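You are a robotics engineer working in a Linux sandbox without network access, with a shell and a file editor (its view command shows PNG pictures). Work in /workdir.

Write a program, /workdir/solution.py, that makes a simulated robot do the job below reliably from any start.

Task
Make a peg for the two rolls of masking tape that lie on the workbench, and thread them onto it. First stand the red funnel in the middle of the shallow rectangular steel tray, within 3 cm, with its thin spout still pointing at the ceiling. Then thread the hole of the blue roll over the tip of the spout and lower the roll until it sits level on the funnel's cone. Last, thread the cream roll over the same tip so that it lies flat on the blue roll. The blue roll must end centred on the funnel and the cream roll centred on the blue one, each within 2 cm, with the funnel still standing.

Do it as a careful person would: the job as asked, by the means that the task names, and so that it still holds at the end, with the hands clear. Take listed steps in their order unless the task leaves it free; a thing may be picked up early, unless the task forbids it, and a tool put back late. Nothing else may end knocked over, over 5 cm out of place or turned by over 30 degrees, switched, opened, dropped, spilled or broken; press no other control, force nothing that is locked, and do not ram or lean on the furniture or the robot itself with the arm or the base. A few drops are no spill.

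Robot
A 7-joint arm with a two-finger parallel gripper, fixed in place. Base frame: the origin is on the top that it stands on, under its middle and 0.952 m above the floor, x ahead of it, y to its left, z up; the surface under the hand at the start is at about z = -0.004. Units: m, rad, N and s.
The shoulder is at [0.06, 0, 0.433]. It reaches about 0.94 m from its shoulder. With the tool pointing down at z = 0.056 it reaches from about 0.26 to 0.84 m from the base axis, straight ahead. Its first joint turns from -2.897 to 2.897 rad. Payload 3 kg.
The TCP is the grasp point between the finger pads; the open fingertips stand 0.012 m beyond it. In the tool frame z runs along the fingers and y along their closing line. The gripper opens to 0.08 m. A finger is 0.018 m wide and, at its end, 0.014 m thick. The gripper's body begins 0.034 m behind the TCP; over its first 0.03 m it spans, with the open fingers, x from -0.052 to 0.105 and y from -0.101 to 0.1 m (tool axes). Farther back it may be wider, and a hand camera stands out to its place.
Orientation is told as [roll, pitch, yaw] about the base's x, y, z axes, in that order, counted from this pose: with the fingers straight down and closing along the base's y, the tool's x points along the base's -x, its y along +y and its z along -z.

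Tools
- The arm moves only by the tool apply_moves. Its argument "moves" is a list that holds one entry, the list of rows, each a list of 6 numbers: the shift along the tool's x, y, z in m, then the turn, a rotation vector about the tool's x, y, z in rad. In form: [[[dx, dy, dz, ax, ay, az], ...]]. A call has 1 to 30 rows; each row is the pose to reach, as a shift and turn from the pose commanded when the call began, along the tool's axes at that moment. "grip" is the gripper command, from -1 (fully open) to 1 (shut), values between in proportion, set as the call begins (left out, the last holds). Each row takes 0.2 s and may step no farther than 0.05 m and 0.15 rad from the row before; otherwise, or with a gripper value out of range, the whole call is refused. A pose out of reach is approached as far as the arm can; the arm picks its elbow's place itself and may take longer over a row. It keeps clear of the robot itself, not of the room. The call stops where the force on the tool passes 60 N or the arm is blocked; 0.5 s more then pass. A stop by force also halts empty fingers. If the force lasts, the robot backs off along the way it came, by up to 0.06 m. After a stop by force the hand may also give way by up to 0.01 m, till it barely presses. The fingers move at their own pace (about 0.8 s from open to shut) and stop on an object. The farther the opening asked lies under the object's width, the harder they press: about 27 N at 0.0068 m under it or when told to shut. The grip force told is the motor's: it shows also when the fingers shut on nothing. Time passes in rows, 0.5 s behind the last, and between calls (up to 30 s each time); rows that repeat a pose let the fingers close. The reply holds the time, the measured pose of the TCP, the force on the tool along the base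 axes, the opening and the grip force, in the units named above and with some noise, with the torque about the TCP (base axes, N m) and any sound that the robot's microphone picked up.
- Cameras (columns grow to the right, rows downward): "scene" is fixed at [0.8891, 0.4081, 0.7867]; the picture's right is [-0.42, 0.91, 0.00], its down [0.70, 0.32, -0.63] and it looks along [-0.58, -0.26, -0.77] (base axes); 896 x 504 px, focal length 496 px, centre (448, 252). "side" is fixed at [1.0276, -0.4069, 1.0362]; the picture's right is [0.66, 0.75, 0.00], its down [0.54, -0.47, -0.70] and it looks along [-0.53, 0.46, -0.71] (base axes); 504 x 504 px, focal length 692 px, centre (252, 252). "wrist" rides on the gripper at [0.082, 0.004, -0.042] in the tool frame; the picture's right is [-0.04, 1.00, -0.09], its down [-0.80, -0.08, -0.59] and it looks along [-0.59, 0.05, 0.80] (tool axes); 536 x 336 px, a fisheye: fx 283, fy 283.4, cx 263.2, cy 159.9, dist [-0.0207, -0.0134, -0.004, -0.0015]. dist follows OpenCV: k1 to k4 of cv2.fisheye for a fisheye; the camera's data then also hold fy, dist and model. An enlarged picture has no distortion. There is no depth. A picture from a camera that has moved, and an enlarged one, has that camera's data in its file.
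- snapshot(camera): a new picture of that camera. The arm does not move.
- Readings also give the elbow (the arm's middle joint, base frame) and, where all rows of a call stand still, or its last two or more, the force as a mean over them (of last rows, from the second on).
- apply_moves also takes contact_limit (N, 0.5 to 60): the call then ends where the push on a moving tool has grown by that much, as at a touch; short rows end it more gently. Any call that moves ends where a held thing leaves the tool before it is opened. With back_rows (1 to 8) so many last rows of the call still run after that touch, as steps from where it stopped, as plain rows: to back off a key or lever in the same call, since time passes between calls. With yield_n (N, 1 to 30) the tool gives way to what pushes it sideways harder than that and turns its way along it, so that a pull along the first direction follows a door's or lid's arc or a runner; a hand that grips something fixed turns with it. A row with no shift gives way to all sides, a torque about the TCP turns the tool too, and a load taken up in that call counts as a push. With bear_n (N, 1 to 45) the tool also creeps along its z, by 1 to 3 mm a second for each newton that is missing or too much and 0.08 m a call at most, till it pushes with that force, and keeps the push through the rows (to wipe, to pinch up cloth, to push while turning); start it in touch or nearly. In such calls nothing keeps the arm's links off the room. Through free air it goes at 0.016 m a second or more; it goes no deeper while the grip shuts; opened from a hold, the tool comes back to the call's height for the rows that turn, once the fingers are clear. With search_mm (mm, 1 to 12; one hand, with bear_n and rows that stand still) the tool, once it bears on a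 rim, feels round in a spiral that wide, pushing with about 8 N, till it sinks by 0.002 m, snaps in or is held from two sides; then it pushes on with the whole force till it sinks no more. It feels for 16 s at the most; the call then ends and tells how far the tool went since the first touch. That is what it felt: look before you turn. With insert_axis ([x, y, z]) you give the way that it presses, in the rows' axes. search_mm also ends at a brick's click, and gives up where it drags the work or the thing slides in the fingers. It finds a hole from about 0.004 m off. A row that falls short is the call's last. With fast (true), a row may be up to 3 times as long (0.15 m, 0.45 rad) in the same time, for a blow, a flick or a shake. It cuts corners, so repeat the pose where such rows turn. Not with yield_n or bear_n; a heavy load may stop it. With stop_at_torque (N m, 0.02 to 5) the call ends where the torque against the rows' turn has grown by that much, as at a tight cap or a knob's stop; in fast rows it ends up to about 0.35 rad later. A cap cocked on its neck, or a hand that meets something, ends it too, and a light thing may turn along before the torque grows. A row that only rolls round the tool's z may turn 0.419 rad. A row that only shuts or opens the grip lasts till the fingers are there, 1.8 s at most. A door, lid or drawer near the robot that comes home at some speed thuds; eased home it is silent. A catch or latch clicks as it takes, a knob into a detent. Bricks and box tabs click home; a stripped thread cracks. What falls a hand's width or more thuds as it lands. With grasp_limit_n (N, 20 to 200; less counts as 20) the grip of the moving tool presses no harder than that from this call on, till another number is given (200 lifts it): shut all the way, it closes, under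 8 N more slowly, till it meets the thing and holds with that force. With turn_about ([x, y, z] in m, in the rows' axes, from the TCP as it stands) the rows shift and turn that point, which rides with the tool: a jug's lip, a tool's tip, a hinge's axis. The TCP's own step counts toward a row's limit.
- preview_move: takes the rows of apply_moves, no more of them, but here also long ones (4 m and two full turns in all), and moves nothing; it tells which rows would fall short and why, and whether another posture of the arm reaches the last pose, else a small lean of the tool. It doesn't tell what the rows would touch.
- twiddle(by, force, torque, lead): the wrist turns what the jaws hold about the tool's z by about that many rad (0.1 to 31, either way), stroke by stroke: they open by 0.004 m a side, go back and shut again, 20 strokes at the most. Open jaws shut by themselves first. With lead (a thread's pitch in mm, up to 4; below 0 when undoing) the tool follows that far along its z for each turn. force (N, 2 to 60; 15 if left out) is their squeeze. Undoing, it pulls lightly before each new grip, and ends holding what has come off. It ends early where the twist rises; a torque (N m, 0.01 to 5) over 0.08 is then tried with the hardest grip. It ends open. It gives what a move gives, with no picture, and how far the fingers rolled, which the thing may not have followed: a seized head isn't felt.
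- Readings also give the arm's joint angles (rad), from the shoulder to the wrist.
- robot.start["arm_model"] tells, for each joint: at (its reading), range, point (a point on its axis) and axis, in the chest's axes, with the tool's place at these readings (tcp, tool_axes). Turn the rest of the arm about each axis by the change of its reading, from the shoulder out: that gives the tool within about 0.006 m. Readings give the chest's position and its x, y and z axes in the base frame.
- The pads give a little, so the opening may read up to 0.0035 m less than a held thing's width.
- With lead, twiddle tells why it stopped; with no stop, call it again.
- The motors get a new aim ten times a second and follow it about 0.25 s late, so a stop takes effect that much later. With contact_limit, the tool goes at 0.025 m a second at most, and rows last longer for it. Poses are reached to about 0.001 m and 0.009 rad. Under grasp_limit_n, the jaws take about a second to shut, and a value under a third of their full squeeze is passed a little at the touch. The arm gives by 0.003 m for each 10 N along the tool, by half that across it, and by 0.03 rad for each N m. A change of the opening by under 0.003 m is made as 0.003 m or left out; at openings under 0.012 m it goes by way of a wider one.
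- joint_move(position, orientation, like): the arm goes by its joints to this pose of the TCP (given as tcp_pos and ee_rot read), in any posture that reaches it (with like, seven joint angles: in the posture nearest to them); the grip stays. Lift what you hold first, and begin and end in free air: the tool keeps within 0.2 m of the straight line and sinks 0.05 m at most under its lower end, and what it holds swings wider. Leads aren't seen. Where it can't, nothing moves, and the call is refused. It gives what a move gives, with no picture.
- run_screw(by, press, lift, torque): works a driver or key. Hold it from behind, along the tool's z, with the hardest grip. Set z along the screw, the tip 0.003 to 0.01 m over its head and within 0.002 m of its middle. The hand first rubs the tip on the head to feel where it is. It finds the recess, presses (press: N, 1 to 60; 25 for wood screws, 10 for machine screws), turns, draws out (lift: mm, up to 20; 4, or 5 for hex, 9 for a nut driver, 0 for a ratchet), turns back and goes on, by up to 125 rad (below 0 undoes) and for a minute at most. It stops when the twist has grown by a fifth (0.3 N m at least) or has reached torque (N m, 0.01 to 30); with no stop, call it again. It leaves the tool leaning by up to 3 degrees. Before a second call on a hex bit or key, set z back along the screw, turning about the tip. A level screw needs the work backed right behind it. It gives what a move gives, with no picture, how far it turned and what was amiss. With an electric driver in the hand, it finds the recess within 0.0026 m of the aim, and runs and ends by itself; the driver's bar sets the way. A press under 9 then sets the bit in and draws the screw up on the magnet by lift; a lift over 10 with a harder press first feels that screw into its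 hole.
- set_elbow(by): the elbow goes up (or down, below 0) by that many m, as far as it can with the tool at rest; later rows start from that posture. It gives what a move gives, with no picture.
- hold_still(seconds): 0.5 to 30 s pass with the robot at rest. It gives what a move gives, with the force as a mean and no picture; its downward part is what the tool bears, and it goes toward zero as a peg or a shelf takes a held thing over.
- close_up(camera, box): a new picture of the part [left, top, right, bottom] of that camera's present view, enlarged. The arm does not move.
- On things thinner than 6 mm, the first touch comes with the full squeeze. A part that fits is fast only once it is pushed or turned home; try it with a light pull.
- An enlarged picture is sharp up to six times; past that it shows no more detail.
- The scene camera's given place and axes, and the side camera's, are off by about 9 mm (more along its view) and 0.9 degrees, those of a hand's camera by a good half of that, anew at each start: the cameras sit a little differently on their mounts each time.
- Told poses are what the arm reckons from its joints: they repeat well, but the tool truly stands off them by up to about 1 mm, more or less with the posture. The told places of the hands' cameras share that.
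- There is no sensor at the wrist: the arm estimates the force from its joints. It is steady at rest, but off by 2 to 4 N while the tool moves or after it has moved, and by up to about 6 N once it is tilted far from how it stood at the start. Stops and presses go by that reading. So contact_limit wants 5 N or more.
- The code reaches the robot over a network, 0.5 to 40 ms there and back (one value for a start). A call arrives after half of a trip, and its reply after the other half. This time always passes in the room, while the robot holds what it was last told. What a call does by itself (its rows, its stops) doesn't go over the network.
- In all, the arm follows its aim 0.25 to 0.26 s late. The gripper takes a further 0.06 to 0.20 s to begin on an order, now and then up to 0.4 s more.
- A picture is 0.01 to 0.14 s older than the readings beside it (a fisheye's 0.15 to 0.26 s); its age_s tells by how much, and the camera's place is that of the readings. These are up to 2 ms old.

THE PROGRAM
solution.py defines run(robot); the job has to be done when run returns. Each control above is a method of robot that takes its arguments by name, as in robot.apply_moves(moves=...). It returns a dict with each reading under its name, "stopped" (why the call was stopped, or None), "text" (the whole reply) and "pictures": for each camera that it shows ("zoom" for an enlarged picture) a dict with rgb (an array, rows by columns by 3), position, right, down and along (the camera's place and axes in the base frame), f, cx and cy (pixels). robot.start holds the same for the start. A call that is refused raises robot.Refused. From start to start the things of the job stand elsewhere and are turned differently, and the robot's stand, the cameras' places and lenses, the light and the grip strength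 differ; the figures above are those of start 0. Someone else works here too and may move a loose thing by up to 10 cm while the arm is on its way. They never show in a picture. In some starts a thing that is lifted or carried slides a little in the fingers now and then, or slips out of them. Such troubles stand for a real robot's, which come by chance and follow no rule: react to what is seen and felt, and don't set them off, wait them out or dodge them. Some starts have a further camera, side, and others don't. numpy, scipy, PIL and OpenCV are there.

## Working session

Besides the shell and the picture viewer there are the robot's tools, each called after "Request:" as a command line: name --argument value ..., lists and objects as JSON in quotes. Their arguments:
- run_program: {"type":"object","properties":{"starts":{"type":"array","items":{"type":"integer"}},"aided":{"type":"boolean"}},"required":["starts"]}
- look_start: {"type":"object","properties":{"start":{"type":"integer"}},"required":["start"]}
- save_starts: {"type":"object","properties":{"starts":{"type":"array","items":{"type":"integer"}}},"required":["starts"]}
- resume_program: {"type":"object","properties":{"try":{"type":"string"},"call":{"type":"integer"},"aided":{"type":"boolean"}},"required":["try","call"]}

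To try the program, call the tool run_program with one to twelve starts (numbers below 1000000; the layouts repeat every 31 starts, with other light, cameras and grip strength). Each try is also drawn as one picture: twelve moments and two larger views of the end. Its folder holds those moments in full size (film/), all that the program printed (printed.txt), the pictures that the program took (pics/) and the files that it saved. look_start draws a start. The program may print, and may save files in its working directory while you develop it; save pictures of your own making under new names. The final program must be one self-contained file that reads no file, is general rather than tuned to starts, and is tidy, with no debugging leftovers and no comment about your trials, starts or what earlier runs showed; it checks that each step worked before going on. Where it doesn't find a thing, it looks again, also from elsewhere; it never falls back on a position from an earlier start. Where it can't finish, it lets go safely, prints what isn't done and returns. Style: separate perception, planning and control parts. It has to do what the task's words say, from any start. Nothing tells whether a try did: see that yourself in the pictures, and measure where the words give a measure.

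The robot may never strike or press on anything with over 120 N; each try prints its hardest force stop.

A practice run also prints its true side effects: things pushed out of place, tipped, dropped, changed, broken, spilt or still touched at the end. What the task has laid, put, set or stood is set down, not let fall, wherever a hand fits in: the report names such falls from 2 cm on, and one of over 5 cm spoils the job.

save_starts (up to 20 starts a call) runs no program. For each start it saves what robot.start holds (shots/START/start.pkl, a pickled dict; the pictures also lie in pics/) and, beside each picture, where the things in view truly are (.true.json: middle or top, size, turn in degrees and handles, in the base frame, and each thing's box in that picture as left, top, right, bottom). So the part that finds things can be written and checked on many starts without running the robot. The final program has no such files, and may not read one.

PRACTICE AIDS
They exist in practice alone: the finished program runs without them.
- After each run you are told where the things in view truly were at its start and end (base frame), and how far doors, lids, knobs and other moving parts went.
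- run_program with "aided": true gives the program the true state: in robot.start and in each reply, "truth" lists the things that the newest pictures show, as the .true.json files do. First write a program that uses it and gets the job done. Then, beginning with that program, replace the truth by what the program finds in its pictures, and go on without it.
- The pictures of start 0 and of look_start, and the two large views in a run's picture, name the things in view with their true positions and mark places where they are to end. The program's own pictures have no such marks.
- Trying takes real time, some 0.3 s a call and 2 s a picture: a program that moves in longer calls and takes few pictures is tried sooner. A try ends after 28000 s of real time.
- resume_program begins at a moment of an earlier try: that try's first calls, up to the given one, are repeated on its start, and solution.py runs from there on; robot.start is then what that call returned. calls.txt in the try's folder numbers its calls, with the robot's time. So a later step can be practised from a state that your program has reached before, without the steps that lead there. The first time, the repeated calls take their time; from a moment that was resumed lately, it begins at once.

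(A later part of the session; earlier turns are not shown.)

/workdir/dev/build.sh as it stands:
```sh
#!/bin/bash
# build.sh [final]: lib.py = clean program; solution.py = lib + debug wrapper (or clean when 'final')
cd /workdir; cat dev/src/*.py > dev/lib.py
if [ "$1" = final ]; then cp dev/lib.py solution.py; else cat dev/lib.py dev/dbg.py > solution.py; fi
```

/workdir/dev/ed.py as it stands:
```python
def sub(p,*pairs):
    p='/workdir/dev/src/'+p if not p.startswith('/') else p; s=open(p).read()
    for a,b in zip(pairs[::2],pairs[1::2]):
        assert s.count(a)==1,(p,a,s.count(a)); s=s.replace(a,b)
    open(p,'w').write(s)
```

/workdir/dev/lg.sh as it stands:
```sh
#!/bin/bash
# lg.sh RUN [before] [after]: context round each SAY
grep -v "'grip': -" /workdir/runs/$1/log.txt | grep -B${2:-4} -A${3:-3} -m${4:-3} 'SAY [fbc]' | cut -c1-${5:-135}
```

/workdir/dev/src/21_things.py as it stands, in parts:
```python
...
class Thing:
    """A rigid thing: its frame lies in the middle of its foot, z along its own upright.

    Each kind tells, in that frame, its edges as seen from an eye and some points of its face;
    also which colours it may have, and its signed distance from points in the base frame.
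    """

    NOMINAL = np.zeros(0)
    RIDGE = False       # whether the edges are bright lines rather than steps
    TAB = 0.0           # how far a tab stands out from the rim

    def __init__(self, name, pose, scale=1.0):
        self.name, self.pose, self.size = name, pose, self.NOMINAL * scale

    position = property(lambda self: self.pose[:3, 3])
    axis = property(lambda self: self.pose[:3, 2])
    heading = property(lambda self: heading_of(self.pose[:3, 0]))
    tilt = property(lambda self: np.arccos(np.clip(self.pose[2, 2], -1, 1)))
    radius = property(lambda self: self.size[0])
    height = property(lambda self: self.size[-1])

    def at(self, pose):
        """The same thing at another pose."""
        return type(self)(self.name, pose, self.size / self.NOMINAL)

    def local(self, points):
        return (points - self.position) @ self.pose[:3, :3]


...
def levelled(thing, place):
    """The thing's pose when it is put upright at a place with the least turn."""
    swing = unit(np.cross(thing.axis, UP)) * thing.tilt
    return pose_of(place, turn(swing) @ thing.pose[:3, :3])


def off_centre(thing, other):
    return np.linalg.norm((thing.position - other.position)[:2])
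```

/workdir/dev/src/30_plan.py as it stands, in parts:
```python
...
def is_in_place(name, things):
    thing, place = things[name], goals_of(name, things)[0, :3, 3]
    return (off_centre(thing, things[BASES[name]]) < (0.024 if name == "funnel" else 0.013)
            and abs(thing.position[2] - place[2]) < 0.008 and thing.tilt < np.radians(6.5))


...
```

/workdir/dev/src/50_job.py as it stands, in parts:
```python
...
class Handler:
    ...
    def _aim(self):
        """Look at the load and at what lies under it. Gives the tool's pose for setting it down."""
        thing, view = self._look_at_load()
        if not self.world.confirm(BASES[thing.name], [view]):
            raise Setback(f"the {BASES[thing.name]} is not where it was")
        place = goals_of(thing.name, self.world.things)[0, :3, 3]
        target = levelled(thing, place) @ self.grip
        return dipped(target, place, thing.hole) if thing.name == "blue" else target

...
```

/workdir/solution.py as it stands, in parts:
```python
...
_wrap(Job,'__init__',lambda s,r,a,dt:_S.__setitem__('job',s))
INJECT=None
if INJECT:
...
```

Request:
run_program --starts '[4,6,8,17]' --aided true

```text
start 4: the program ran to its end; ended at 240 s after 193 calls; force stops 0; side effects: none; picture: runs/016_start4/film.png
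truly, at the start (base frame, m): funnel middle [0.268, -0.029, 0.064], turned -132.0 degrees; drip tray top [0.537, 0.087, 0.001], turned -149.0 degrees; masking tape middle [0.787, -0.059, 0.01], turned 116.0 degrees; masking tape middle [0.948, 0.014, 0.01], turned -2.0 degrees; jointing paste tube middle [0.485, -0.316, 0.011], turned 164.0 degrees; red screwdriver middle [0.509, -0.373, 0.003], turned -10.0 degrees; crumpled tissue middle [0.339, -0.42, 0.006], its own corners [[0.369, -0.389, -0.001], [0.329, -0.395, -0.001], [0.292, -0.445, -0.002], [0.372, -0.428, -0.001]], 91% lying open; oil can trigger middle [0.557, -0.455, 0.053], turned to -0.0 degrees (shut 0.0, open 12.0); oily rag middle [0.506, -0.397, -0.001], its own corners [[0.639, -0.247, -0.002], [0.314, -0.243, -0.002], [0.457, -0.612, -0.002], [0.724, -0.472, -0.002]], 100% lying open; thickest hex key middle [0.34, -0.424, 0.001], turned -82.0 degrees; yellow oil can middle [0.592, -0.395, 0.029], turned -74.0 degrees; black pump head middle [0.574, -0.423, 0.024], turned -74.0 degrees; measuring beaker middle [0.194, -0.174, 0.023], turned -141.0 degrees; yellow spout middle [0.605, -0.318, 0.003], turned 147.0 degrees; thinnest hex key middle [0.426, -0.46, 0.0], turned -107.0 degrees; pump outlet middle [0.541, -0.485, 0.033], turned to -0.0 degrees (shut 0.0, open 4.0)
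truly, at the end (base frame, m): funnel middle [0.538, 0.08, 0.068], turned -139.0 degrees; drip tray top [0.537, 0.087, 0.001], turned -149.0 degrees; masking tape middle [0.546, 0.086, 0.051], turned 141.0 degrees; masking tape middle [0.544, 0.086, 0.078], turned -16.0 degrees; green bottle cap middle [0.805, 0.125, 0.161], turned 116.0 degrees; lid middle [0.946, -0.217, 0.212], turned 158.0 degrees; machine oil bottle middle [0.805, 0.125, 0.082], turned 116.0 degrees; steel drip tray middle [0.537, 0.087, 0.006], turned -149.0 degrees
truly, parts that move: oil can trigger turns from 0 (shut) to 12 (open) degrees: -0 at the start, -0 to -0 on the way, -0 at the end; pump outlet turns from 0 (shut) to 4 (open) degrees: -0 at the start, -0 to -0 on the way, -0 at the end
Done: both rolls are on the funnel.

start 6: the program ran to its end; ended at 197 s after 162 calls; force stops 0; side effects: none; picture: runs/016_start6/film.png
truly, at the start (base frame, m): funnel middle [0.563, 0.664, 0.058], turned 157.0 degrees; drip tray top [0.466, 0.452, -0.005], turned 29.0 degrees; masking tape middle [0.175, 0.33, 0.005], turned -7.0 degrees; masking tape middle [0.258, 0.131, 0.005], turned -127.0 degrees; yellow oil can middle [-0.066, 0.582, 0.024], turned 155.0 degrees; yellow spout middle [-0.018, 0.522, -0.003], turned 15.0 degrees; metal bottle cap middle [-0.115, 0.478, -0.001], turned 50.0 degrees; oil can trigger middle [-0.088, 0.649, 0.047], turned to -0.0 degrees (shut 0.0, open 12.0); black pump head middle [-0.075, 0.614, 0.019], turned 155.0 degrees; jointing paste tube middle [0.063, 0.609, 0.005], turned 32.0 degrees; cotton bud middle [-0.156, 0.596, -0.005], turned -18.0 degrees; pump outlet middle [-0.099, 0.68, 0.027], turned to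 -0.0 degrees (shut 0.0, open 4.0); oily rag middle [-0.011, 0.648, -0.006], its own corners [[0.012, 0.45, -0.008], [0.231, 0.689, -0.008], [-0.138, 0.827, -0.008], [-0.212, 0.536, -0.008]], 100% lying open; red screwdriver middle [0.005, 0.629, -0.002], turned -139.0 degrees; black can grip middle [-0.256, 0.362, -0.002], turned 74.0 degrees
truly, at the end (base frame, m): funnel middle [0.448, 0.434, 0.063], turned -163.0 degrees; drip tray top [0.466, 0.452, -0.005], turned 29.0 degrees; masking tape middle [0.459, 0.437, 0.044], turned -13.0 degrees; masking tape middle [0.46, 0.437, 0.07], turned -126.0 degrees; steel drip tray middle [0.466, 0.452, 0.001], turned 29.0 degrees
truly, parts that move: oil can trigger turns from 0 (shut) to 12 (open) degrees: -0 at the start, -0 to -0 on the way, -0 at the end; pump outlet turns from 0 (shut) to 4 (open) degrees: -0 at the start, -0 to -0 on the way, -0 at the end
Done: both rolls are on the funnel.

start 8: the program ran to its end; ended at 189 s after 162 calls; force stops 0; side effects: none; picture: runs/016_start8/film.png
truly, at the start (base frame, m): funnel middle [0.61, 0.414, 0.053], turned -138.0 degrees; drip tray top [0.483, 0.179, -0.003], turned -14.0 degrees; masking tape middle [0.302, 0.066, 0.005], turned 167.0 degrees; masking tape middle [0.416, -0.033, 0.005], turned -103.0 degrees; jointing paste tube middle [0.3, 0.416, 0.006], turned 26.0 degrees; yellow oil can middle [0.181, 0.405, 0.022], turned 154.0 degrees; red screwdriver middle [0.25, 0.44, -0.001], turned -144.0 degrees; yellow spout middle [0.218, 0.346, -0.002], turned 9.0 degrees; oil can trigger middle [0.168, 0.467, 0.043], turned to -0.0 degrees (shut 0.0, open 12.0); steel drip tray middle [0.483, 0.179, 0.002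], turned -14.0 degrees; small screw middle [0.233, 0.464, -0.003], turned -53.0 degrees; oily rag middle [0.237, 0.458, -0.005], its own corners [[0.238, 0.278, -0.006], [0.458, 0.47, -0.006], [0.142, 0.632, -0.006], [0.046, 0.378, -0.006]], 100% lying open; black pump head middle [0.176, 0.435, 0.018], turned 154.0 degrees; crumpled tissue middle [0.335, 0.573, 0.001], its own corners [[0.334, 0.535, -0.005], [0.357, 0.563, -0.005], [0.352, 0.619, -0.006], [0.309, 0.559, -0.005]], 91% lying open; pump outlet middle [0.161, 0.496, 0.025], turned to -0.0 degrees (shut 0.0, open 4.0); thickest hex key middle [0.332, 0.576, -0.003], turned 136.0 degrees
truly, at the end (base frame, m): funnel middle [0.487, 0.176, 0.057], turned 172.0 degrees; drip tray top [0.483, 0.179, -0.003], turned -14.0 degrees; masking tape middle [0.496, 0.174, 0.04], turned 172.0 degrees; masking tape middle [0.492, 0.173, 0.064], turned -133.0 degrees; lid middle [0.25, -0.144, 0.201], turned -112.0 degrees; steel drip tray middle [0.483, 0.179, 0.002], turned -14.0 degrees
truly, parts that move: oil can trigger turns from 0 (shut) to 12 (open) degrees: -0 at the start, -0 to -0 on the way, -0 at the end; pump outlet turns from 0 (shut) to 4 (open) degrees: -0 at the start, -0 to -0 on the way, -0 at the end; pump rod slides from 0 (shut) to 3 (open) mm: -0 at the start, -0 to -0 on the way, -0 at the end
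Done: both rolls are on the funnel.

start 17: the program ran to its end; ended at 192 s after 162 calls; force stops 0; side effects: none; picture: runs/016_start17/film.png
truly, at the start (base frame, m): funnel middle [0.368, -0.69, 0.059], turned -17.0 degrees; drip tray top [0.134, -0.533, 0.0], turned -43.0 degrees; masking tape middle [0.013, -0.328, 0.009], turned 139.0 degrees; masking tape middle [-0.082, -0.196, 0.009], turned 20.0 degrees; steel drip tray middle [0.134, -0.533, 0.005], turned -43.0 degrees
truly, at the end (base frame, m): funnel middle [0.147, -0.544, 0.063], turned -32.0 degrees; drip tray top [0.134, -0.533, 0.0], turned -43.0 degrees; masking tape middle [0.138, -0.539, 0.045], turned 147.0 degrees; masking tape middle [0.136, -0.538, 0.07], turned -11.0 degrees; steel drip tray middle [0.134, -0.533, 0.005], turned -43.0 degrees
truly, parts that move: bench scale tare button slides from 0 (shut) to 2 (open) mm: -0 at the start, -0 to -0 on the way, -0 at the end
Done: both rolls are on the funnel.
```

```bash
cd /workdir; for s in 6 8 17 4; do echo == $s; grep TR runs/016_start$s/log.txt | grep mas | cut -c1-170; done
```

```text
== 6
[131] TR 104 tcp [ 43.2  -1.9 116.1] F [-3.8  4.9  1.8] fun [ 1.4 -1.1 69.5] t0 mas [-2.4 -0.2 94.5] t12
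[133] TR 106 tcp [42.4 -3.1 90.8] F [-3.2  5.1  2.5] fun [ 1.4 -1.1 69.5] t0 mas [-2.9 -1.1 68.5] t13
[136] TR 107 tcp [43.5 -2.8 82.1] F [-3.3  5.8  3.6] fun [ 1.4 -1.1 69.5] t0 mas [-2.1 -1.5 59.5] t12
[137] TR 108 tcp [47.3 -2.7 83.4] F [-3.1  4.5  2.4] fun [-14.9   0.2  69.5] t0 mas [-14.9   0.2  50.5] t0
[139] TR 109 tcp [ 47.4  -3.2 113.2] F [-1.9  5.9  0.3] fun [-14.9   0.2  69.5] t0 mas [-14.9   0.2  50.5] t0
[177] TR 133 tcp [ 36.5  -9.7 124.1] F [ 0.3  0.2 -2.6] fun [-12.4  -7.4  69.4] t0 mas [-12.5  -7.5  50.4] t0 mas [-12.5  -7.5 112.4] t0
[179] TR 135 tcp [ 37.2 -10.2  98.4] F [-0.2  0.6 -1.3] fun [-12.4  -7.4  69.4] t0 mas [-12.5  -7.5  50.4] t0 mas [-11.6  -8.   87.4] t1
[182] TR 136 tcp [ 38.2 -10.7  87.6] F [-0.2  0.2 -0.7] fun [-12.4  -7.4  69.4] t0 mas [-11.6  -8.   50.4] t0 mas [-10.7  -8.5  76.4] t0
[183] TR 137 tcp [ 42.7 -10.7  87.3] F [ 0.   1.8 -2. ] fun [-12.4  -7.4  69.4] t0 mas [-11.6  -8.   50.4] t0 mas [-10.7  -8.5  76.4] t0
[185] TR 138 tcp [ 42.7 -10.5 117.7] F [-0.3  0.2 -2.7] fun [-12.4  -7.4  69.4] t0 mas [-11.6  -8.   50.4] t0 mas [-10.7  -8.5  76.4] t0
== 8
[126] TR 104 tcp [ 35.7  -2.  106.9] F [-0.  -0.4  3.5] fun [-2.3 -0.2 65.4] t0 mas [-6.5  0.  89.4] t12
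[128] TR 106 tcp [35.8 -1.7 82.8] F [0.9 0.5 4.3] fun [-2.3 -0.2 65.4] t0 mas [-5.6  0.5 65.4] t12
[131] TR 107 tcp [35.6 -2.4 76.9] F [1.2 0.5 5.5] fun [-6.3 -1.3 65.4] t0 mas [-6.5  0.  60.4] t12
[132] TR 108 tcp [41.2 -2.  77.7] F [-1.4 -0.3  2.5] fun [-14.5  -2.9  65.4] t0 mas [-11.   -0.3  49.4] t5
[134] TR 109 tcp [ 41.1  -2.  107.8] F [-0.4 -0.8  1.4] fun [-14.5  -2.9  65.4] t0 mas [-11.   -0.3  49.4] t5
[169] TR 133 tcp [ 38.2 -12.8 115.5] F [0.9 0.9 0.6] fun [ -9.6 -11.   65.2] t0 mas [-5.5 -9.3 49.2] t5 mas [ -5.  -10.2 108.2] t0
[171] TR 135 tcp [ 37.3 -12.2  90.1] F [0.9 1.3 1.2] fun [ -9.6 -11.   65.2] t0 mas [-5.5 -9.3 49.2] t5 mas [-6.3 -9.8 84.2] t0
[174] TR 136 tcp [ 37.6 -12.6  79.4] F [0.7 1.3 0.7] fun [ -9.6 -11.   65.2] t0 mas [ -8.1 -10.8  48.2] t1 mas [-6.3 -9.8 73.2] t0
[175] TR 137 tcp [ 42.7 -12.3  78.9] F [0.1 0.4 0. ] fun [ -9.6 -11.   65.2] t0 mas [ -8.1 -10.8  48.2] t0 mas [-5.5 -9.3 72.2] t0
[177] TR 138 tcp [ 43.5 -12.6 109.2] F [ 1.7  0.5 -1.1] fun [ -9.6 -11.   65.2] t0 mas [ -8.1 -10.8  48.2] t0 mas [-4.1 -9.7 72.2] t0
== 17
[126] TR 104 tcp [ 39.   -2.6 110.4] F [-4.5 -0.1 -0.5] fun [-0.3 -1.1 65.4] t0 mas [-4.2 -1.  91.4] t12
[128] TR 106 tcp [38.7 -2.9 85.1] F [-2.3  0.7 -1.9] fun [-0.3 -1.1 65.4] t0 mas [-4.2 -1.  65.4] t12
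[132] TR 107 tcp [37.8 -4.1 76.7] F [-2.8  0.4  0.3] fun [-3.9 -2.  65.4] t0 mas [-5.7 -2.4 57.4] t11
[133] TR 108 tcp [42.9 -3.5 77.9] F [-1.5 -0.5  0.8] fun [-7.4 -1.3 65.4] t0 mas [-7.1 -1.  47.4] t1
[135] TR 109 tcp [ 43.3  -3.6 107.6] F [-3.1 -0.3 -0.6] fun [-7.4 -1.3 65.4] t0 mas [-7.1 -1.  47.4] t1
[172] TR 133 tcp [ 39.9  -6.4 116.7] F [-0.7 -1.1 -0.3] fun [-5.8 -4.9 65.3] t0 mas [-5.6 -4.5 47.3] t1 mas [ -6.6  -4.3 107.3] t1
[174] TR 135 tcp [40.4 -6.8 91.8] F [ 0.3  0.8 -0.8] fun [-5.8 -4.9 65.3] t0 mas [-5.6 -4.5 47.3] t1 mas [-5.9 -5.5 82.3] t1
[177] TR 136 tcp [39.8 -7.  81.5] F [0.3 1.  3. ] fun [-5.8 -4.9 65.3] t0 mas [-5.8 -5.5 47.3] t1 mas [-6.8 -5.2 72.3] t1
[178] TR 137 tcp [44.9 -6.6 80.3] F [-0.9 -0.5 -0.7] fun [-5.8 -4.9 65.3] t0 mas [-5.8 -5.5 47.3] t1 mas [-3.7 -5.  72.3] t1
[180] TR 138 tcp [ 44.9  -7.  110.3] F [-1.   1.  -0.8] fun [-5.8 -4.9 65.3] t0 mas [-5.9 -5.5 47.3] t1 mas [-3.7 -5.  72.3] t1
== 4
[126] TR 104 tcp [ 42.9  -2.4 117.3] F [0.6 4.8 0.8] fun [ 0.3  0.3 69.7] t0 mas [-2.8  0.4 94.7] t12
[128] TR 106 tcp [43.  -2.5 91.6] F [ 0.9  2.8 -0.8] fun [ 0.3  0.3 69.7] t0 mas [-2.8  0.4 69.7] t12
[131] TR 107 tcp [42.8 -2.2 83. ] F [0.8 2.6 1.4] fun [ 0.3  0.3 69.7] t0 mas [-3.8  1.4 60.7] t12
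[132] TR 108 tcp [47.6 -1.9 83.8] F [-1.   2.6 -0.4] fun [-8.7 -0.7 69.7] t0 mas [-7.8  0.4 52.7] t2
[134] TR 109 tcp [ 48.   -1.9 114. ] F [ 1.7  2.9 -1.3] fun [-8.7 -0.7 69.7] t0 mas [-7.8  0.4 52.7] t2
[219] TR 165 tcp [ 41.7  -5.2 126.1] F [-1.2  2.8  0.9] fun [-8.4 -3.2 69.7] t0 mas [-7.8 -1.9 52.7] t2 mas [ -8.7  -2.1 114.7] t0
[221] TR 167 tcp [ 42.3  -5.9 100.6] F [-0.6  3.9  1.1] fun [-8.4 -3.2 69.7] t0 mas [-7.8 -1.9 52.7] t2 mas [-7.5 -2.8 89.7] t0
[224] TR 168 tcp [41.9 -6.3 91.1] F [-2.1  4.7  3.4] fun [-8.6 -2.2 69.7] t0 mas [-8.5 -3.1 52.7] t0 mas [-8.5 -3.1 79.7] t0
[225] TR 169 tcp [46.3 -5.8 90.7] F [-2.   3.2  1.4] fun [-8.6 -2.2 69.7] t0 mas [-8.5 -3.1 52.7] t0 mas [-7.5 -2.8 79.7] t0
[227] TR 170 tcp [ 46.8  -5.5 121. ] F [-0.2  2.4 -0.5] fun [-8.6 -2.2 69.7] t0 mas [-8.5 -3.1 52.7] t0 mas [-6.5 -2.6 79.7] t0
```

```bash
cd /workdir && python - <<'E'
import sys; sys.path.insert(0,'dev')
from ed import sub
sub('21_things.py','''    height = property(lambda self: self.size[-1])

''','''    height = property(lambda self: self.size[-1])

    @property
    def centre(self):
        """The middle of the foot, with some regard to the tab."""
        return self.position + self.TAB / 4 * self.pose[:3, 0]

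''','''    return np.linalg.norm((thing.position - other.position)[:2])''','''    return np.linalg.norm((thing.centre - other.position)[:2])''')
sub('30_plan.py','''(0.024 if name == "funnel" else 0.013)''','''(0.022 if name == "funnel" else 0.013)''')
sub('50_job.py','''        target = levelled(thing, place) @ self.grip
        return dipped''','''        target = levelled(thing, place + thing.position - thing.centre) @ self.grip
        return dipped''')
E
dev/build.sh; sed -i "s/^INJECT=None/INJECT={'funnel':(0.0,0.2)}/" solution.py
```

```text
(no output)
```

Request:
run_program --starts '[13,15,17,19,7]' --aided true

```text
start 13: the program ran to its end; ended at 225 s after 170 calls; force stops 0; side effects: none; picture: runs/017_start13/film.png
truly, at the start (base frame, m): funnel middle [0.595, 0.486, 0.066], turned 69.0 degrees; drip tray top [0.524, 0.111, 0.004], turned 136.0 degrees; masking tape middle [0.273, 0.043, 0.013], turned -151.0 degrees; masking tape middle [0.283, -0.209, 0.013], turned 65.0 degrees
truly, at the end (base frame, m): funnel middle [0.518, 0.113, 0.071], turned 123.0 degrees; drip tray top [0.524, 0.111, 0.004], turned 136.0 degrees; masking tape middle [0.524, 0.104, 0.052], turned -147.0 degrees; masking tape middle [0.523, 0.103, 0.079], turned 63.0 degrees; steel drip tray middle [0.524, 0.111, 0.009], turned 136.0 degrees
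truly, parts that move: bench scale tare button slides from 0 (shut) to 2 (open) mm: -0 at the start, -0 to -0 on the way, -0 at the end
funnel: stopped in row 11: the held thing left the tool; the commanded pose is now the measured one
Done: both rolls are on the funnel.

start 15: the program ran to its end; ended at 316 s after 231 calls; force stops 0; side effects: none; picture: runs/017_start15/film.png
truly, at the start (base frame, m): funnel middle [0.425, -0.757, 0.062], turned 33.0 degrees; drip tray top [0.203, -0.568, 0.001], turned -172.0 degrees; masking tape middle [0.031, -0.222, 0.01], turned 124.0 degrees; masking tape middle [-0.161, -0.298, 0.01], turned -144.0 degrees; steel drip tray middle [0.203, -0.568, 0.006], turned -172.0 degrees
truly, at the end (base frame, m): funnel middle [0.209, -0.566, 0.066], turned 22.0 degrees; drip tray top [0.205, -0.569, 0.001], turned -172.0 degrees; masking tape middle [0.199, -0.57, 0.049], turned 122.0 degrees; masking tape middle [0.199, -0.565, 0.075], turned -145.0 degrees; steel drip tray middle [0.205, -0.569, 0.006], turned -172.0 degrees
truly, parts that move: bench scale tare button slides from 0 (shut) to 2 (open) mm: -0 at the start, -0 to -0 on the way, -0 at the end
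funnel: stopped in row 7: the held thing left the tool; the commanded pose is now the measured one
funnel: stopped in row 4: the held thing left the tool; the commanded pose is now the measured one
blue: stopped in row 5: the held thing left the tool; the commanded pose is now the measured one
Done: both rolls are on the funnel.

start 17: the program ran to its end; ended at 224 s after 172 calls; force stops 0; side effects: none; picture: runs/017_start17/film.png
truly, at the start (base frame, m): funnel middle [0.368, -0.69, 0.059], turned -17.0 degrees; drip tray top [0.134, -0.533, 0.0], turned -43.0 degrees; masking tape middle [0.013, -0.328, 0.009], turned 139.0 degrees; masking tape middle [-0.082, -0.196, 0.009], turned 20.0 degrees; steel drip tray middle [0.134, -0.533, 0.005], turned -43.0 degrees
truly, at the end (base frame, m): funnel middle [0.144, -0.542, 0.063], turned -31.0 degrees; drip tray top [0.134, -0.533, 0.0], turned -43.0 degrees; masking tape middle [0.135, -0.536, 0.045], turned 148.0 degrees; masking tape middle [0.131, -0.534, 0.07], turned -12.0 degrees; steel drip tray middle [0.134, -0.533, 0.005], turned -43.0 degrees
truly, parts that move: bench scale tare button slides from 0 (shut) to 2 (open) mm: -0 at the start, -0 to -0 on the way, -0 at the end
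funnel: injected drop
Done: both rolls are on the funnel.

start 19: the program ran to its end; ended at 232 s after 172 calls; force stops 0; side effects: none; picture: runs/017_start19/film.png
truly, at the start (base frame, m): funnel middle [0.859, 0.126, 0.06], turned 138.0 degrees; drip tray top [0.601, 0.042, -0.003], turned 103.0 degrees; masking tape middle [0.229, 0.149, 0.006], turned -42.0 degrees; masking tape middle [0.34, -0.033, 0.006], turned 38.0 degrees; steel drip tray middle [0.601, 0.042, 0.002], turned 103.0 degrees
truly, at the end (base frame, m): funnel middle [0.601, 0.052, 0.064], turned 111.0 degrees; drip tray top [0.601, 0.042, -0.003], turned 103.0 degrees; masking tape middle [0.605, 0.041, 0.045], turned -69.0 degrees; masking tape middle [0.606, 0.042, 0.072], turned 25.0 degrees; steel drip tray middle [0.601, 0.042, 0.002], turned 103.0 degrees; lid middle [0.724, 0.285, 0.231], turned 80.0 degrees
truly, parts that move: vice jaw slides from 0 (shut) to 86 (open) mm: 0 at the start, 0 to 0 on the way, 0 at the end
funnel: injected drop
Done: both rolls are on the funnel.

start 7: the program ran to its end; ended at 231 s after 178 calls; force stops 0; side effects: none; picture: runs/017_start7/film.png
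truly, at the start (base frame, m): funnel middle [0.072, -0.836, 0.049], turned -159.0 degrees; drip tray top [0.041, -0.511, -0.006], turned 34.0 degrees; masking tape middle [0.101, -0.21, 0.002], turned -28.0 degrees; masking tape middle [-0.059, -0.206, 0.002], turned -119.0 degrees; steel drip tray middle [0.041, -0.511, -0.001], turned 34.0 degrees
truly, at the end (base frame, m): funnel middle [0.034, -0.517, 0.053], turned -148.0 degrees; drip tray top [0.041, -0.511, -0.006], turned 34.0 degrees; masking tape middle [0.042, -0.511, 0.037], turned 1.0 degrees; masking tape middle [0.039, -0.509, 0.06], turned -170.0 degrees; steel drip tray middle [0.041, -0.511, -0.001], turned 34.0 degrees
truly, parts that move: vice jaw slides from 0 (shut) to 75 (open) mm: 0 at the start, 0 to 0 on the way, 0 at the end; vice screw bar turns from 0 (shut) to 200 (open) degrees: 0 at the start, 0 to 0 on the way, 0 at the end; oil can trigger turns from 0 (shut) to 12 (open) degrees: -0 at the start, -0 to -0 on the way, -0 at the end
funnel: injected drop
Done: both rolls are on the funnel.
```

```bash
cd /workdir; dev/lg.sh 017_start13 5 3 1 150; echo; dev/lg.sh 017_start15 4 3 2 150; dev/build.sh; sed -i "s/^INJECT=None/INJECT={'blue':(0.0,0.15)}/" solution.py
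```

```text
[72]   #67 apply_moves {'contact_limit': 9} [0.5911, 0.4753, 0.107] F [0.4, 1.8, 2.7] w 0.0319 0.1  [] 
[73]   #68 apply_moves {'grip': 1.0} [0.5912, 0.4754, 0.1071] F [0.4, 1.8, 2.3] w 0.0174 63.8  [] 
[75] follow_held v26 q0.96 0.0s funnel [591.2 474.6  54.8] tilt 0.3 ERR [-0.7 -0.4  0.9] tilt 0 dyaw 4 
[75] plan funnel 0.1s cost 2.23 head -3->48 lean 20 zmax 0.19 zmid 0.19 q [ 0.7  0.8  0.   1.7 -0.6  0.5 -1.9]
[78]   #72 apply_moves {} [0.5535, 0.2726, 0.1915] F [0.2, 1.8, 1.6] w 0.0 48.5 stopped in row 11: the held thing left the tool; the commanded pose is
[78] SAY funnel: stopped in row 11: the held thing left the tool; the commanded pose is now the measured one
[93] find_anyhow v28 q0.96 0.4s funnel [583.3 299.1   0.7] tilt 0.0 ERR [-0.7 -0.3  1.7] tilt 0 dyaw 2 
[93] follow_resting v28 q0.62 0.4s tray [523.  110.5   0.8] tilt 0.0 
[93] find_anyhow v28 q0.62 0.4s tray [523.  110.5   0.8] tilt 0.0 

[70] follow_resting v25 q0.97 0.0s funnel [ 415.  -763.1   -2.3] tilt 0.0 ERR [-1.4 -0.1  0.8] tilt 0 dyaw 2 
[73]   #67 apply_moves {'contact_limit': 5} [0.4154, -0.7632, 0.0954] F [0.5, -0.7, 0.2] w 0.0317 0.0  [] 
[74]   #68 apply_moves {'grip': 1.0} [0.4155, -0.7633, 0.0956] F [0.3, -0.7, 0.3] w 0.0178 47.0  [] 
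[76]   #69 apply_moves {} [0.4152, -0.7631, 0.1502] F [0.7, 0.3, -2.1] w 0.0 35.7 stopped in row 7: the held thing left the tool; the commanded pose i
[76] SAY funnel: stopped in row 7: the held thing left the tool; the commanded pose is now the measured one
[91] find_anyhow v27 q0.93 0.4s funnel [ 413.  -767.2   -2.7] tilt 0.0 ERR [ 0.6 -0.2  0.4] tilt 0 dyaw 3 
[99] follow_resting v29 q0.66 0.3s tray [ 204.1 -568.5   -2.7] tilt 0.0 ERR [ 1.1 -0.5  0.3] tilt 0 
[99] find_anyhow v29 q0.66 0.3s tray [ 204.1 -568.5   -2.7] tilt 0.0 ERR [ 1.1 -0.5  0.3] tilt 0 
--
[113]   #94 apply_moves {'grip': 1.0} [0.4121, -0.7665, 0.0954] F [0.4, 0.6, 0.1] w 0.0178 47.2  [] 
[115] follow_held v32 q1.00 0.0s funnel [ 411.3 -767.    51.7] tilt 0.6 ERR [-0.5 -0.6 -0.2] tilt 0 dyaw -5 
[115] plan funnel 0.1s cost 0.01 head -85->-104 lean 32 zmax 0.16 zmid 0.15 q [-1.1  1.2 -0.   1.1 -0.5  0.4 -2.4]
[116]   #98 apply_moves {} [0.3618, -0.7185, 0.1517] F [0.3, 0.4, -1.0] w 0.0 32.2 stopped in row 4: the held thing left the tool; the commanded pose 
[116] SAY funnel: stopped in row 4: the held thing left the tool; the commanded pose is now the measured one
[131] find_anyhow v34 q0.92 0.3s funnel [ 388.9 -727.3   -2.7] tilt 0.0 ERR [ 1.5 -0.9  0.4] tilt 0 dyaw -1 
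[139] follow_resting v36 q0.67 0.3s tray [ 203.7 -568.6   -2.7] tilt 0.0 ERR [ 0.7 -0.6  0.3] tilt 0 
[139] find_anyhow v36 q0.67 0.4s tray [ 203.7 -568.6   -2.7] tilt 0.0 ERR [ 0.7 -0.6  0.3] tilt 0 
```

Request:
run_program --starts '[13,15,17,19,7,16]' --aided true

```text
start 13: the program ran to its end; ended at 261 s after 194 calls; force stops 0; side effects: none; picture: runs/018_start13/film.png
truly, at the start (base frame, m): funnel middle [0.595, 0.486, 0.066], turned 69.0 degrees; drip tray top [0.524, 0.111, 0.004], turned 136.0 degrees; masking tape middle [0.273, 0.043, 0.013], turned -151.0 degrees; masking tape middle [0.283, -0.209, 0.013], turned 65.0 degrees
truly, at the end (base frame, m): funnel middle [0.521, 0.125, 0.071], turned 120.0 degrees; drip tray top [0.524, 0.111, 0.004], turned 136.0 degrees; masking tape middle [0.526, 0.116, 0.053], turned -156.0 degrees; masking tape middle [0.527, 0.112, 0.08], turned 64.0 degrees; steel drip tray middle [0.524, 0.111, 0.009], turned 136.0 degrees
truly, parts that move: bench scale tare button slides from 0 (shut) to 2 (open) mm: -0 at the start, -0 to -0 on the way, -0 at the end
blue: injected drop
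blue: it is no longer where it was
Done: both rolls are on the funnel.

start 15: the program ran to its end; ended at 233 s after 172 calls; force stops 0; side effects: none; picture: runs/018_start15/film.png
truly, at the start (base frame, m): funnel middle [0.425, -0.757, 0.062], turned 33.0 degrees; drip tray top [0.203, -0.568, 0.001], turned -172.0 degrees; masking tape middle [0.031, -0.222, 0.01], turned 124.0 degrees; masking tape middle [-0.161, -0.298, 0.01], turned -144.0 degrees; steel drip tray middle [0.203, -0.568, 0.006], turned -172.0 degrees
truly, at the end (base frame, m): funnel middle [0.223, -0.591, 0.066], turned 4.0 degrees; drip tray top [0.212, -0.586, 0.001], turned -171.0 degrees; masking tape middle [0.213, -0.592, 0.048], turned 124.0 degrees; masking tape middle [0.212, -0.593, 0.074], turned -141.0 degrees; steel drip tray middle [0.212, -0.586, 0.006], turned -171.0 degrees
blue: injected drop
Done: both rolls are on the funnel.

start 17: the program ran to its end; ended at 265 s after 201 calls; force stops 0; side effects: masking tape tipped; picture: runs/018_start17/film.png
truly, at the start (base frame, m): funnel middle [0.368, -0.69, 0.059], turned -17.0 degrees; drip tray top [0.134, -0.533, 0.0], turned -43.0 degrees; masking tape middle [0.013, -0.328, 0.009], turned 139.0 degrees; masking tape middle [-0.082, -0.196, 0.009], turned 20.0 degrees; steel drip tray middle [0.134, -0.533, 0.005], turned -43.0 degrees
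truly, at the end (base frame, m): funnel middle [0.135, -0.549, 0.063], turned -82.0 degrees; drip tray top [0.134, -0.533, 0.0], turned -43.0 degrees; masking tape middle [0.134, -0.538, 0.045], turned -52.0 degrees; masking tape middle [0.132, -0.538, 0.07], turned -12.0 degrees; steel drip tray middle [0.134, -0.533, 0.005], turned -43.0 degrees
truly, parts that move: bench scale tare button slides from 0 (shut) to 2 (open) mm: -0 at the start, -0 to -0 on the way, -0 at the end
blue: injected drop
Done: both rolls are on the funnel.

start 19: the program ran to its end; ended at 230 s after 172 calls; force stops 0; side effects: none; picture: runs/018_start19/film.png
truly, at the start (base frame, m): funnel middle [0.859, 0.126, 0.06], turned 138.0 degrees; drip tray top [0.601, 0.042, -0.003], turned 103.0 degrees; masking tape middle [0.229, 0.149, 0.006], turned -42.0 degrees; masking tape middle [0.34, -0.033, 0.006], turned 38.0 degrees; steel drip tray middle [0.601, 0.042, 0.002], turned 103.0 degrees
truly, at the end (base frame, m): funnel middle [0.601, 0.047, 0.064], turned 113.0 degrees; drip tray top [0.601, 0.042, -0.003], turned 103.0 degrees; masking tape middle [0.605, 0.038, 0.046], turned -63.0 degrees; masking tape middle [0.608, 0.037, 0.073], turned 40.0 degrees; steel drip tray middle [0.601, 0.042, 0.002], turned 103.0 degrees; lid middle [0.724, 0.285, 0.231], turned 80.0 degrees
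truly, parts that move: vice jaw slides from 0 (shut) to 86 (open) mm: 0 at the start, 0 to 0 on the way, 0 at the end
blue: injected drop
Done: both rolls are on the funnel.

start 7: the program ran to its end; ended at 224 s after 172 calls; force stops 0; side effects: none; picture: runs/018_start7/film.png
truly, at the start (base frame, m): funnel middle [0.072, -0.836, 0.049], turned -159.0 degrees; drip tray top [0.041, -0.511, -0.006], turned 34.0 degrees; masking tape middle [0.101, -0.21, 0.002], turned -28.0 degrees; masking tape middle [-0.059, -0.206, 0.002], turned -119.0 degrees; steel drip tray middle [0.041, -0.511, -0.001], turned 34.0 degrees
truly, at the end (base frame, m): funnel middle [0.048, -0.516, 0.053], turned -133.0 degrees; drip tray top [0.041, -0.512, -0.006], turned 34.0 degrees; masking tape middle [0.054, -0.509, 0.036], turned -13.0 degrees; masking tape middle [0.052, -0.51, 0.06], turned -120.0 degrees; cross-head screwdriver middle [0.318, -0.67, 0.001], turned 27.0 degrees; jointing paste tube middle [0.324, -0.426, 0.003], turned -108.0 degrees; crumpled tissue middle [0.409, -0.556, -0.002], its own corners [[0.383, -0.53, -0.008], [0.387, -0.564, -0.007], [0.43, -0.598, -0.008], [0.417, -0.528, -0.007]], 91% lying open; red screwdriver middle [0.374, -0.407, -0.003], turned 79.0 degrees; steel drip tray middle [0.041, -0.512, -0.001], turned 34.0 degrees; thickest hex key middle [0.413, -0.556, -0.006], turned 2.0 degrees
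truly, parts that move: vice jaw slides from 0 (shut) to 75 (open) mm: 0 at the start, 0 to 0 on the way, 0 at the end; vice screw bar turns from 0 (shut) to 200 (open) degrees: 0 at the start, 0 to 0 on the way, 0 at the end; oil can trigger turns from 0 (shut) to 12 (open) degrees: -0 at the start, -0 to -0 on the way, -0 at the end; pump outlet turns from 0 (shut) to 4 (open) degrees: -0 at the start, -0 to -0 on the way, -0 at the end
blue: injected drop
Done: both rolls are on the funnel.

start 16: the program ran to its end; ended at 248 s after 190 calls; force stops 0; side effects: none; picture: runs/018_start16/film.png
truly, at the start (base frame, m): funnel middle [0.807, 0.083, 0.051], turned 103.0 degrees; drip tray top [0.556, 0.014, -0.004], turned 14.0 degrees; masking tape middle [0.31, 0.135, 0.004], turned -157.0 degrees; masking tape middle [0.27, -0.025, 0.004], turned -24.0 degrees; steel drip tray middle [0.556, 0.014, 0.001], turned 14.0 degrees
truly, at the end (base frame, m): funnel middle [0.536, 0.017, 0.055], turned 179.0 degrees; drip tray top [0.556, 0.013, -0.004], turned 14.0 degrees; masking tape middle [0.546, 0.017, 0.038], turned -151.0 degrees; masking tape middle [0.549, 0.018, 0.062], turned -7.0 degrees; steel drip tray middle [0.556, 0.013, 0.001], turned 14.0 degrees
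truly, parts that move: vice jaw slides from 0 (shut) to 75 (open) mm: 0 at the start, 0 to 0 on the way, 0 at the end; vice screw bar turns from 0 (shut) to 200 (open) degrees: 0 at the start, 0 to 0 on the way, 0 at the end; oil can trigger turns from 0 (shut) to 12 (open) degrees: -0 at the start, -0 to -0 on the way, -0 at the end; pump outlet turns from 0 (shut) to 4 (open) degrees: -0 at the start, -0 to -0 on the way, -0 at the end; pump rod slides from 0 (shut) to 3 (open) mm: -0 at the start, -0 to -0 on the way, -0 at the end
blue: injected drop
blue: the fingers did not get down to it
Done: both rolls are on the funnel.
```

```bash
cd /workdir; for s in 13 16 17; do echo == $s; grep -v "'grip': -" runs/018_start$s/log.txt | grep -A32 INJECT | grep -v "tray" | cut -c1-135; done
```

```text
== 13
[123] INJECT blue 0.122
[124]   #102 apply_moves {'grip': 0.34} [0.4589, 0.076, 0.1527] F [-3.6, 0.6, 0.3] w 0.0264 0.0  ['heard: thud'] 
[125]   #103 apply_moves {'grip': 1.0} [0.4588, 0.076, 0.1526] F [-3.6, 0.7, 0.3] w 0.0 43.8  [] 
[125] SAY blue: injected drop
[127]   #104 apply_moves {'grip': 0.28} [0.464, 0.0759, 0.1523] F [-2.7, 0.6, 1.7] w 0.029 0.1  [] 
[140] find_anyhow v35 q0.98 0.2s blue [416.8  81.4  13.7] tilt 13.6 ERR [-0.4  0.1 -0.3] tilt 14 
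[140] find_anyhow v35 q0.95 0.2s funnel [526.9 108.4   4.3] tilt 0.0 ERR [-1.1  0.4  0.3] tilt 0 dyaw 3 
[140] plan blue 0.4s cost 1.35 head -135->-135 lean 50 zmax 0.19 zmid 0.19 q [ 0.3  0.7  0.1  2.4 -0.4  0.8 -0. ]
[147] follow_resting v36 q1.00 0.0s blue [416.3  82.2  14.2] tilt 13.6 ERR [-0.9  0.9  0.2] tilt 14 
[148]   #118 apply_moves {'grip': 0.11} [0.371, 0.1051, 0.1605] F [1.1, 1.1, -0.2] w 0.036 0.1  [] 
[150] follow_resting v37 q1.00 0.1s blue [330.5  44.3   0.4] tilt 0.0 ERR [5.5 3.3 0.7] tilt 0 
[150] SAY blue: it is no longer where it was
[163] find_anyhow v39 q0.97 0.2s blue [324.4  41.    0.3] tilt 0.0 ERR [-0.6 -0.   0.7] tilt 0 
[171] find_anyhow v41 q0.91 0.2s funnel [526.9 107.9   4.3] tilt 0.0 ERR [-1.1 -0.1  0.3] tilt 0 dyaw 3 
[171] plan blue 0.2s cost 0.27 head -165->-165 lean 50 zmax 0.19 zmid 0.10 q [ 0.1  0.8 -0.   2.3 -0.2  0.9 -0. ]
[177] follow_resting v42 q0.98 0.0s blue [324.6  41.9   0.5] tilt 0.0 ERR [-0.4  0.9  0.9] tilt 0 
[178]   #139 apply_moves {'grip': 0.11} [0.3401, -0.0046, 0.1496] F [-0.3, -0.1, 1.9] w 0.0351 0.0  [] 
[180] follow_resting v43 q0.99 0.0s blue [324.9  42.1   0.4] tilt 0.0 ERR [-0.1  1.1  0.8] tilt 0 
[183]   #142 apply_moves {'contact_limit': 5} [0.3406, -0.0053, 0.0236] F [1.4, -1.2, 1.1] w 0.0351 0.0  [] 
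[184]   #143 apply_moves {'grip': 1.0} [0.3407, -0.0054, 0.0237] F [1.5, -1.4, 1.4] w 0.0197 64.0  [] 
[186] follow_held v44 q1.00 0.0s blue [325.2  43.5  54.5] tilt 0.3 ERR [0.2 0.4 0.9] tilt 0 
[186] plan blue 0.1s cost 0.15 head -165->-165 lean 50 zmax 0.19 zmid 0.10 q [ 0.1  0.6  0.   2.4 -0.2  1.  -0. ]
[190] follow_held v45 q0.98 0.0s blue [527.6 108.5 166.2] tilt 1.0 ERR [-0.5  1.7 -0.4] tilt 1 
[190] follow_resting v45 q0.72 0.1s funnel [528.2 109.2   4.4] tilt 0.0 ERR [0.2 1.2 0.4] tilt 0 dyaw 3 
[194]   #150 apply_moves {'contact_limit': 5} [0.5414, 0.067, 0.1173] F [1.1, 0.0, 0.2] w 0.0197 64.2  [] 
[194] follow_held v46 q1.00 0.0s blue [527.9 109.6  82.5] tilt 12.0 ERR [ 0.   1.2 -0.5] tilt 12 
[194] follow_resting v46 q0.68 0.1s funnel [527.2 108.3   4.3] tilt 0.0 ERR [-0.9  0.3  0.3] tilt 0 dyaw 3 
[200]   #153 apply_moves {'contact_limit': 5} [0.5408, 0.0669, 0.0834] F [2.5, 0.2, 0.3] w 0.0197 63.9 stopped in row 13: the force on 
[201]   #154 apply_moves {'grip': 0.28} [0.5417, 0.0618, 0.0846] F [1.8, 2.1, -0.6] w 0.0287 0.1  [] 
== 16
[118] INJECT blue 0.13
[119]   #102 apply_moves {'grip': 0.4} [0.4486, 0.1132, 0.1104] F [-1.5, -1.9, 2.0] w 0.0238 0.1  [] 
[120]   #103 apply_moves {'grip': 1.0} [0.4486, 0.1132, 0.1104] F [-1.5, -1.8, 1.9] w 0.0 49.9  [] 
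[120] SAY blue: injected drop
[121]   #104 apply_moves {'grip': 0.35} [0.448, 0.118, 0.1104] F [-1.2, -1.7, 2.0] w 0.026 0.1  [] 
[135] find_anyhow v35 q0.99 0.2s blue [446.1  70.6   2.7] tilt 11.5 ERR [-0.5  0.3 -0.8] tilt 12 
[135] find_anyhow v35 q0.94 0.2s funnel [561.9  14.8  -3.1] tilt 0.0 ERR [-0.6  0.7  0.4] tilt 0 dyaw 1 
[135] plan blue 0.2s cost 1.65 head -84->-75 lean 50 zmax 0.17 zmid 0.17 q [ 0.5  0.9 -0.   2.1 -1.3  1.1 -0. ]
[141] follow_resting v36 q0.99 0.0s blue [445.4  70.4   3. ] tilt 11.5 ERR [-1.2  0.1 -0.6] tilt 12 
[142]   #118 apply_moves {'grip': 0.17} [0.4765, 0.0954, 0.1497] F [1.9, 3.1, 4.5] w 0.0331 0.1  [] 
[144] follow_resting v37 q0.99 0.0s blue [445.5  70.4   3.2] tilt 11.5 ERR [-1.1  0.1 -0.3] tilt 12 
[147]   #121 apply_moves {'contact_limit': 5} [0.4835, 0.0874, 0.0266] F [2.4, 2.1, 4.5] w 0.0331 0.1  [] 
[148]   #122 apply_moves {'grip': 1.0} [0.4836, 0.0875, 0.027] F [3.6, 2.7, 5.5] w 0.0174 64.7  [] 
[150] follow_held v38 q0.98 0.0s blue [443.6  71.4  56.8] tilt 11.5 ERR [-1.   0.1  0.3] tilt 12 
[150] plan blue 0.1s cost 0.90 head -85->-75 lean 50 zmax 0.17 zmid 0.17 q [ 0.5  0.7  0.   2.2 -1.3  1.1 -0.1]
[153] follow_held v39 q1.00 0.0s blue [562.1  15.5 143.2] tilt 0.3 ERR [-1.9 -0.5 -0.1] tilt 1 
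[153] follow_resting v39 q0.68 0.1s funnel [561.2  14.4  -3.1] tilt 0.0 ERR [-1.3  0.3  0.4] tilt 0 dyaw 1 
[157]   #129 apply_moves {'contact_limit': 5} [0.5992, 0.0253, 0.0994] F [2.1, 2.1, 2.3] w 0.0173 64.5  [] 
[157] follow_held v40 q1.00 0.0s blue [561.   13.7  69.5] tilt 12.0 ERR [-1.4  0.1 -0. ] tilt 12 
[157] follow_resting v40 q0.55 0.1s funnel None 
[162]   #132 apply_moves {'contact_limit': 5} [0.598, 0.0254, 0.0669] F [1.6, 2.1, 4.6] w 0.0173 64.9 stopped in row 12: the force on t
[164]   #133 apply_moves {'grip': 0.35} [0.6028, 0.0265, 0.0679] F [2.2, 1.1, 3.9] w 0.0263 0.0  [] 
[177] find_anyhow v42 q0.98 0.1s blue [549.6  16.6  27.3] tilt 6.5 ERR [-0.1 -0.  -0. ] tilt 6 
[177] follow_resting v42 q0.90 0.1s funnel [547.3  16.   -3. ] tilt 0.0 ERR [-0.1  0.8  0.5] tilt 0 dyaw 2 
[177] find_anyhow v42 q0.90 0.1s funnel [547.3  16.   -3. ] tilt 0.0 ERR [-0.1  0.8  0.5] tilt 0 dyaw 2 
[184] follow_resting v43 q1.00 0.0s blue [549.7  17.2  27.6] tilt 6.5 ERR [-0.   0.6  0.2] tilt 6 
[185]   #147 apply_moves {'grip': 0.17} [0.5952, -0.0137, 0.1689] F [1.5, -2.2, 4.5] w 0.033 0.0  [] 
[187] follow_resting v44 q1.00 0.0s blue [549.3  17.2  27.8] tilt 6.5 ERR [-0.4  0.6  0.4] tilt 6 
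[189]   #150 apply_moves {'contact_limit': 5} [0.59, -0.0137, 0.062] F [1.3, -1.4, 4.0] w 0.033 0.0 stopped in row 10: the force on the
== 17
[118] INJECT blue 0.053
[120]   #102 apply_moves {'grip': 0.37} [0.0713, -0.457, 0.1786] F [-0.8, 1.2, -1.5] w 0.0251 0.0  [] 
[121]   #103 apply_moves {'grip': 1.0} [0.0713, -0.457, 0.1786] F [-0.7, 1.2, -1.5] w 0.0 26.9  [] 
[121] SAY blue: injected drop
[122]   #104 apply_moves {'grip': 0.32} [0.0675, -0.4532, 0.1783] F [0.3, 0.1, -2.0] w 0.0271 0.0  [] 
[135] find_anyhow v35 q1.00 0.2s blue [  51.3 -408.     6.7] tilt 9.7 ERR [-0.3  0.3  0.9] tilt 170 
[135] find_anyhow v35 q0.97 0.4s funnel [ 141.6 -549.7    1.8] tilt 0.0 ERR [0.2 0.3 0.8] tilt 0 dyaw 3 
[135] plan funnel 0.4s cost 0.00 head -150->-151 lean 58 zmax 0.15 zmid 0.15 q [-1.2  0.8  0.   2.  -1.5  1.  -0.4]
[142] follow_resting v36 q0.94 0.0s funnel [ 141.6 -548.5    1.8] tilt 0.0 ERR [0.2 1.5 0.9] tilt 0 dyaw 3 
[143]   #118 apply_moves {'grip': 0.24} [0.1409, -0.549, 0.2175] F [0.7, -0.2, -0.8] w 0.031 0.0  [] 
[145] follow_resting v37 q1.00 0.0s funnel [ 141.4 -548.4    2. ] tilt 0.0 ERR [-18.1   3.2   1. ] tilt 0 dyaw -127 
[148]   #121 apply_moves {'contact_limit': 5} [0.1417, -0.5486, 0.0936] F [2.9, -1.0, 0.5] w 0.031 0.0  [] 
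[149]   #122 apply_moves {'grip': 1.0} [0.1413, -0.5483, 0.0934] F [3.1, -1.3, 1.0] w 0.0172 35.3  [] 
[150] follow_held v38 q1.00 0.0s funnel [ 141.7 -547.7   57.1] tilt 0.6 ERR [-18.    3.3   1.1] tilt 0 dyaw -127 
[150] plan funnel 0.0s cost 0.08 head -151->158 lean 58 zmax 0.15 zmid 0.15 q [-1.2  0.6  0.   2.1 -1.5  1.  -0.5]
[153] follow_held v39 q1.00 0.0s funnel [ 133.9 -531.7   57.7] tilt 0.2 ERR [-8.7 16.2  1.7] tilt 1 dyaw -127 
[156]   #129 apply_moves {'contact_limit': 5} [0.1403, -0.5356, 0.1282] F [-0.3, 0.7, 0.4] w 0.0172 35.2  [] 
[156] follow_held v40 q1.00 0.1s funnel [ 140.7 -535.9   36.9] tilt 0.5 ERR [-9.1 15.7  1.9] tilt 1 dyaw -126 
[162]   #132 apply_moves {'contact_limit': 5} [0.1401, -0.5363, 0.0934] F [2.0, -0.5, -0.5] w 0.0172 34.7 stopped in row 13: the force 
[175] find_anyhow v42 q1.00 0.1s blue [  51.2 -407.5    6.5] tilt 9.7 ERR [-0.4  0.8  0.7] tilt 170 
[175] find_anyhow v42 q0.97 0.2s funnel [ 139.9 -535.9    1.8] tilt 0.0 ERR [0.4 0.2 0.8] tilt 0 dyaw 2 
[175] plan blue 0.2s cost 1.02 head 110->120 lean 50 zmax 0.18 zmid 0.17 q [-1.4  0.8 -0.1  2.1  0.   1.  -0.2]
[182] follow_resting v43 q1.00 0.0s blue [  52.5 -408.6    7.1] tilt 9.7 ERR [ 0.9 -0.3  1.3] tilt 170 
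[183]   #147 apply_moves {'grip': 0.15} [0.0859, -0.3883, 0.1563] F [-0.3, -2.4, -0.3] w 0.034 0.0  [] 
[185] follow_resting v44 q1.00 0.0s blue [  52.7 -408.7    7.2] tilt 9.7 ERR [ 1.1 -0.3  1.4] tilt 170 
[188]   #150 apply_moves {'contact_limit': 5} [0.0953, -0.3978, 0.0336] F [1.2, 0.2, -1.8] w 0.034 0.1  [] 
[189]   #151 apply_moves {'grip': 1.0} [0.0953, -0.3977, 0.0336] F [1.1, 0.4, -1.7] w 0.0185 34.8  [] 
```

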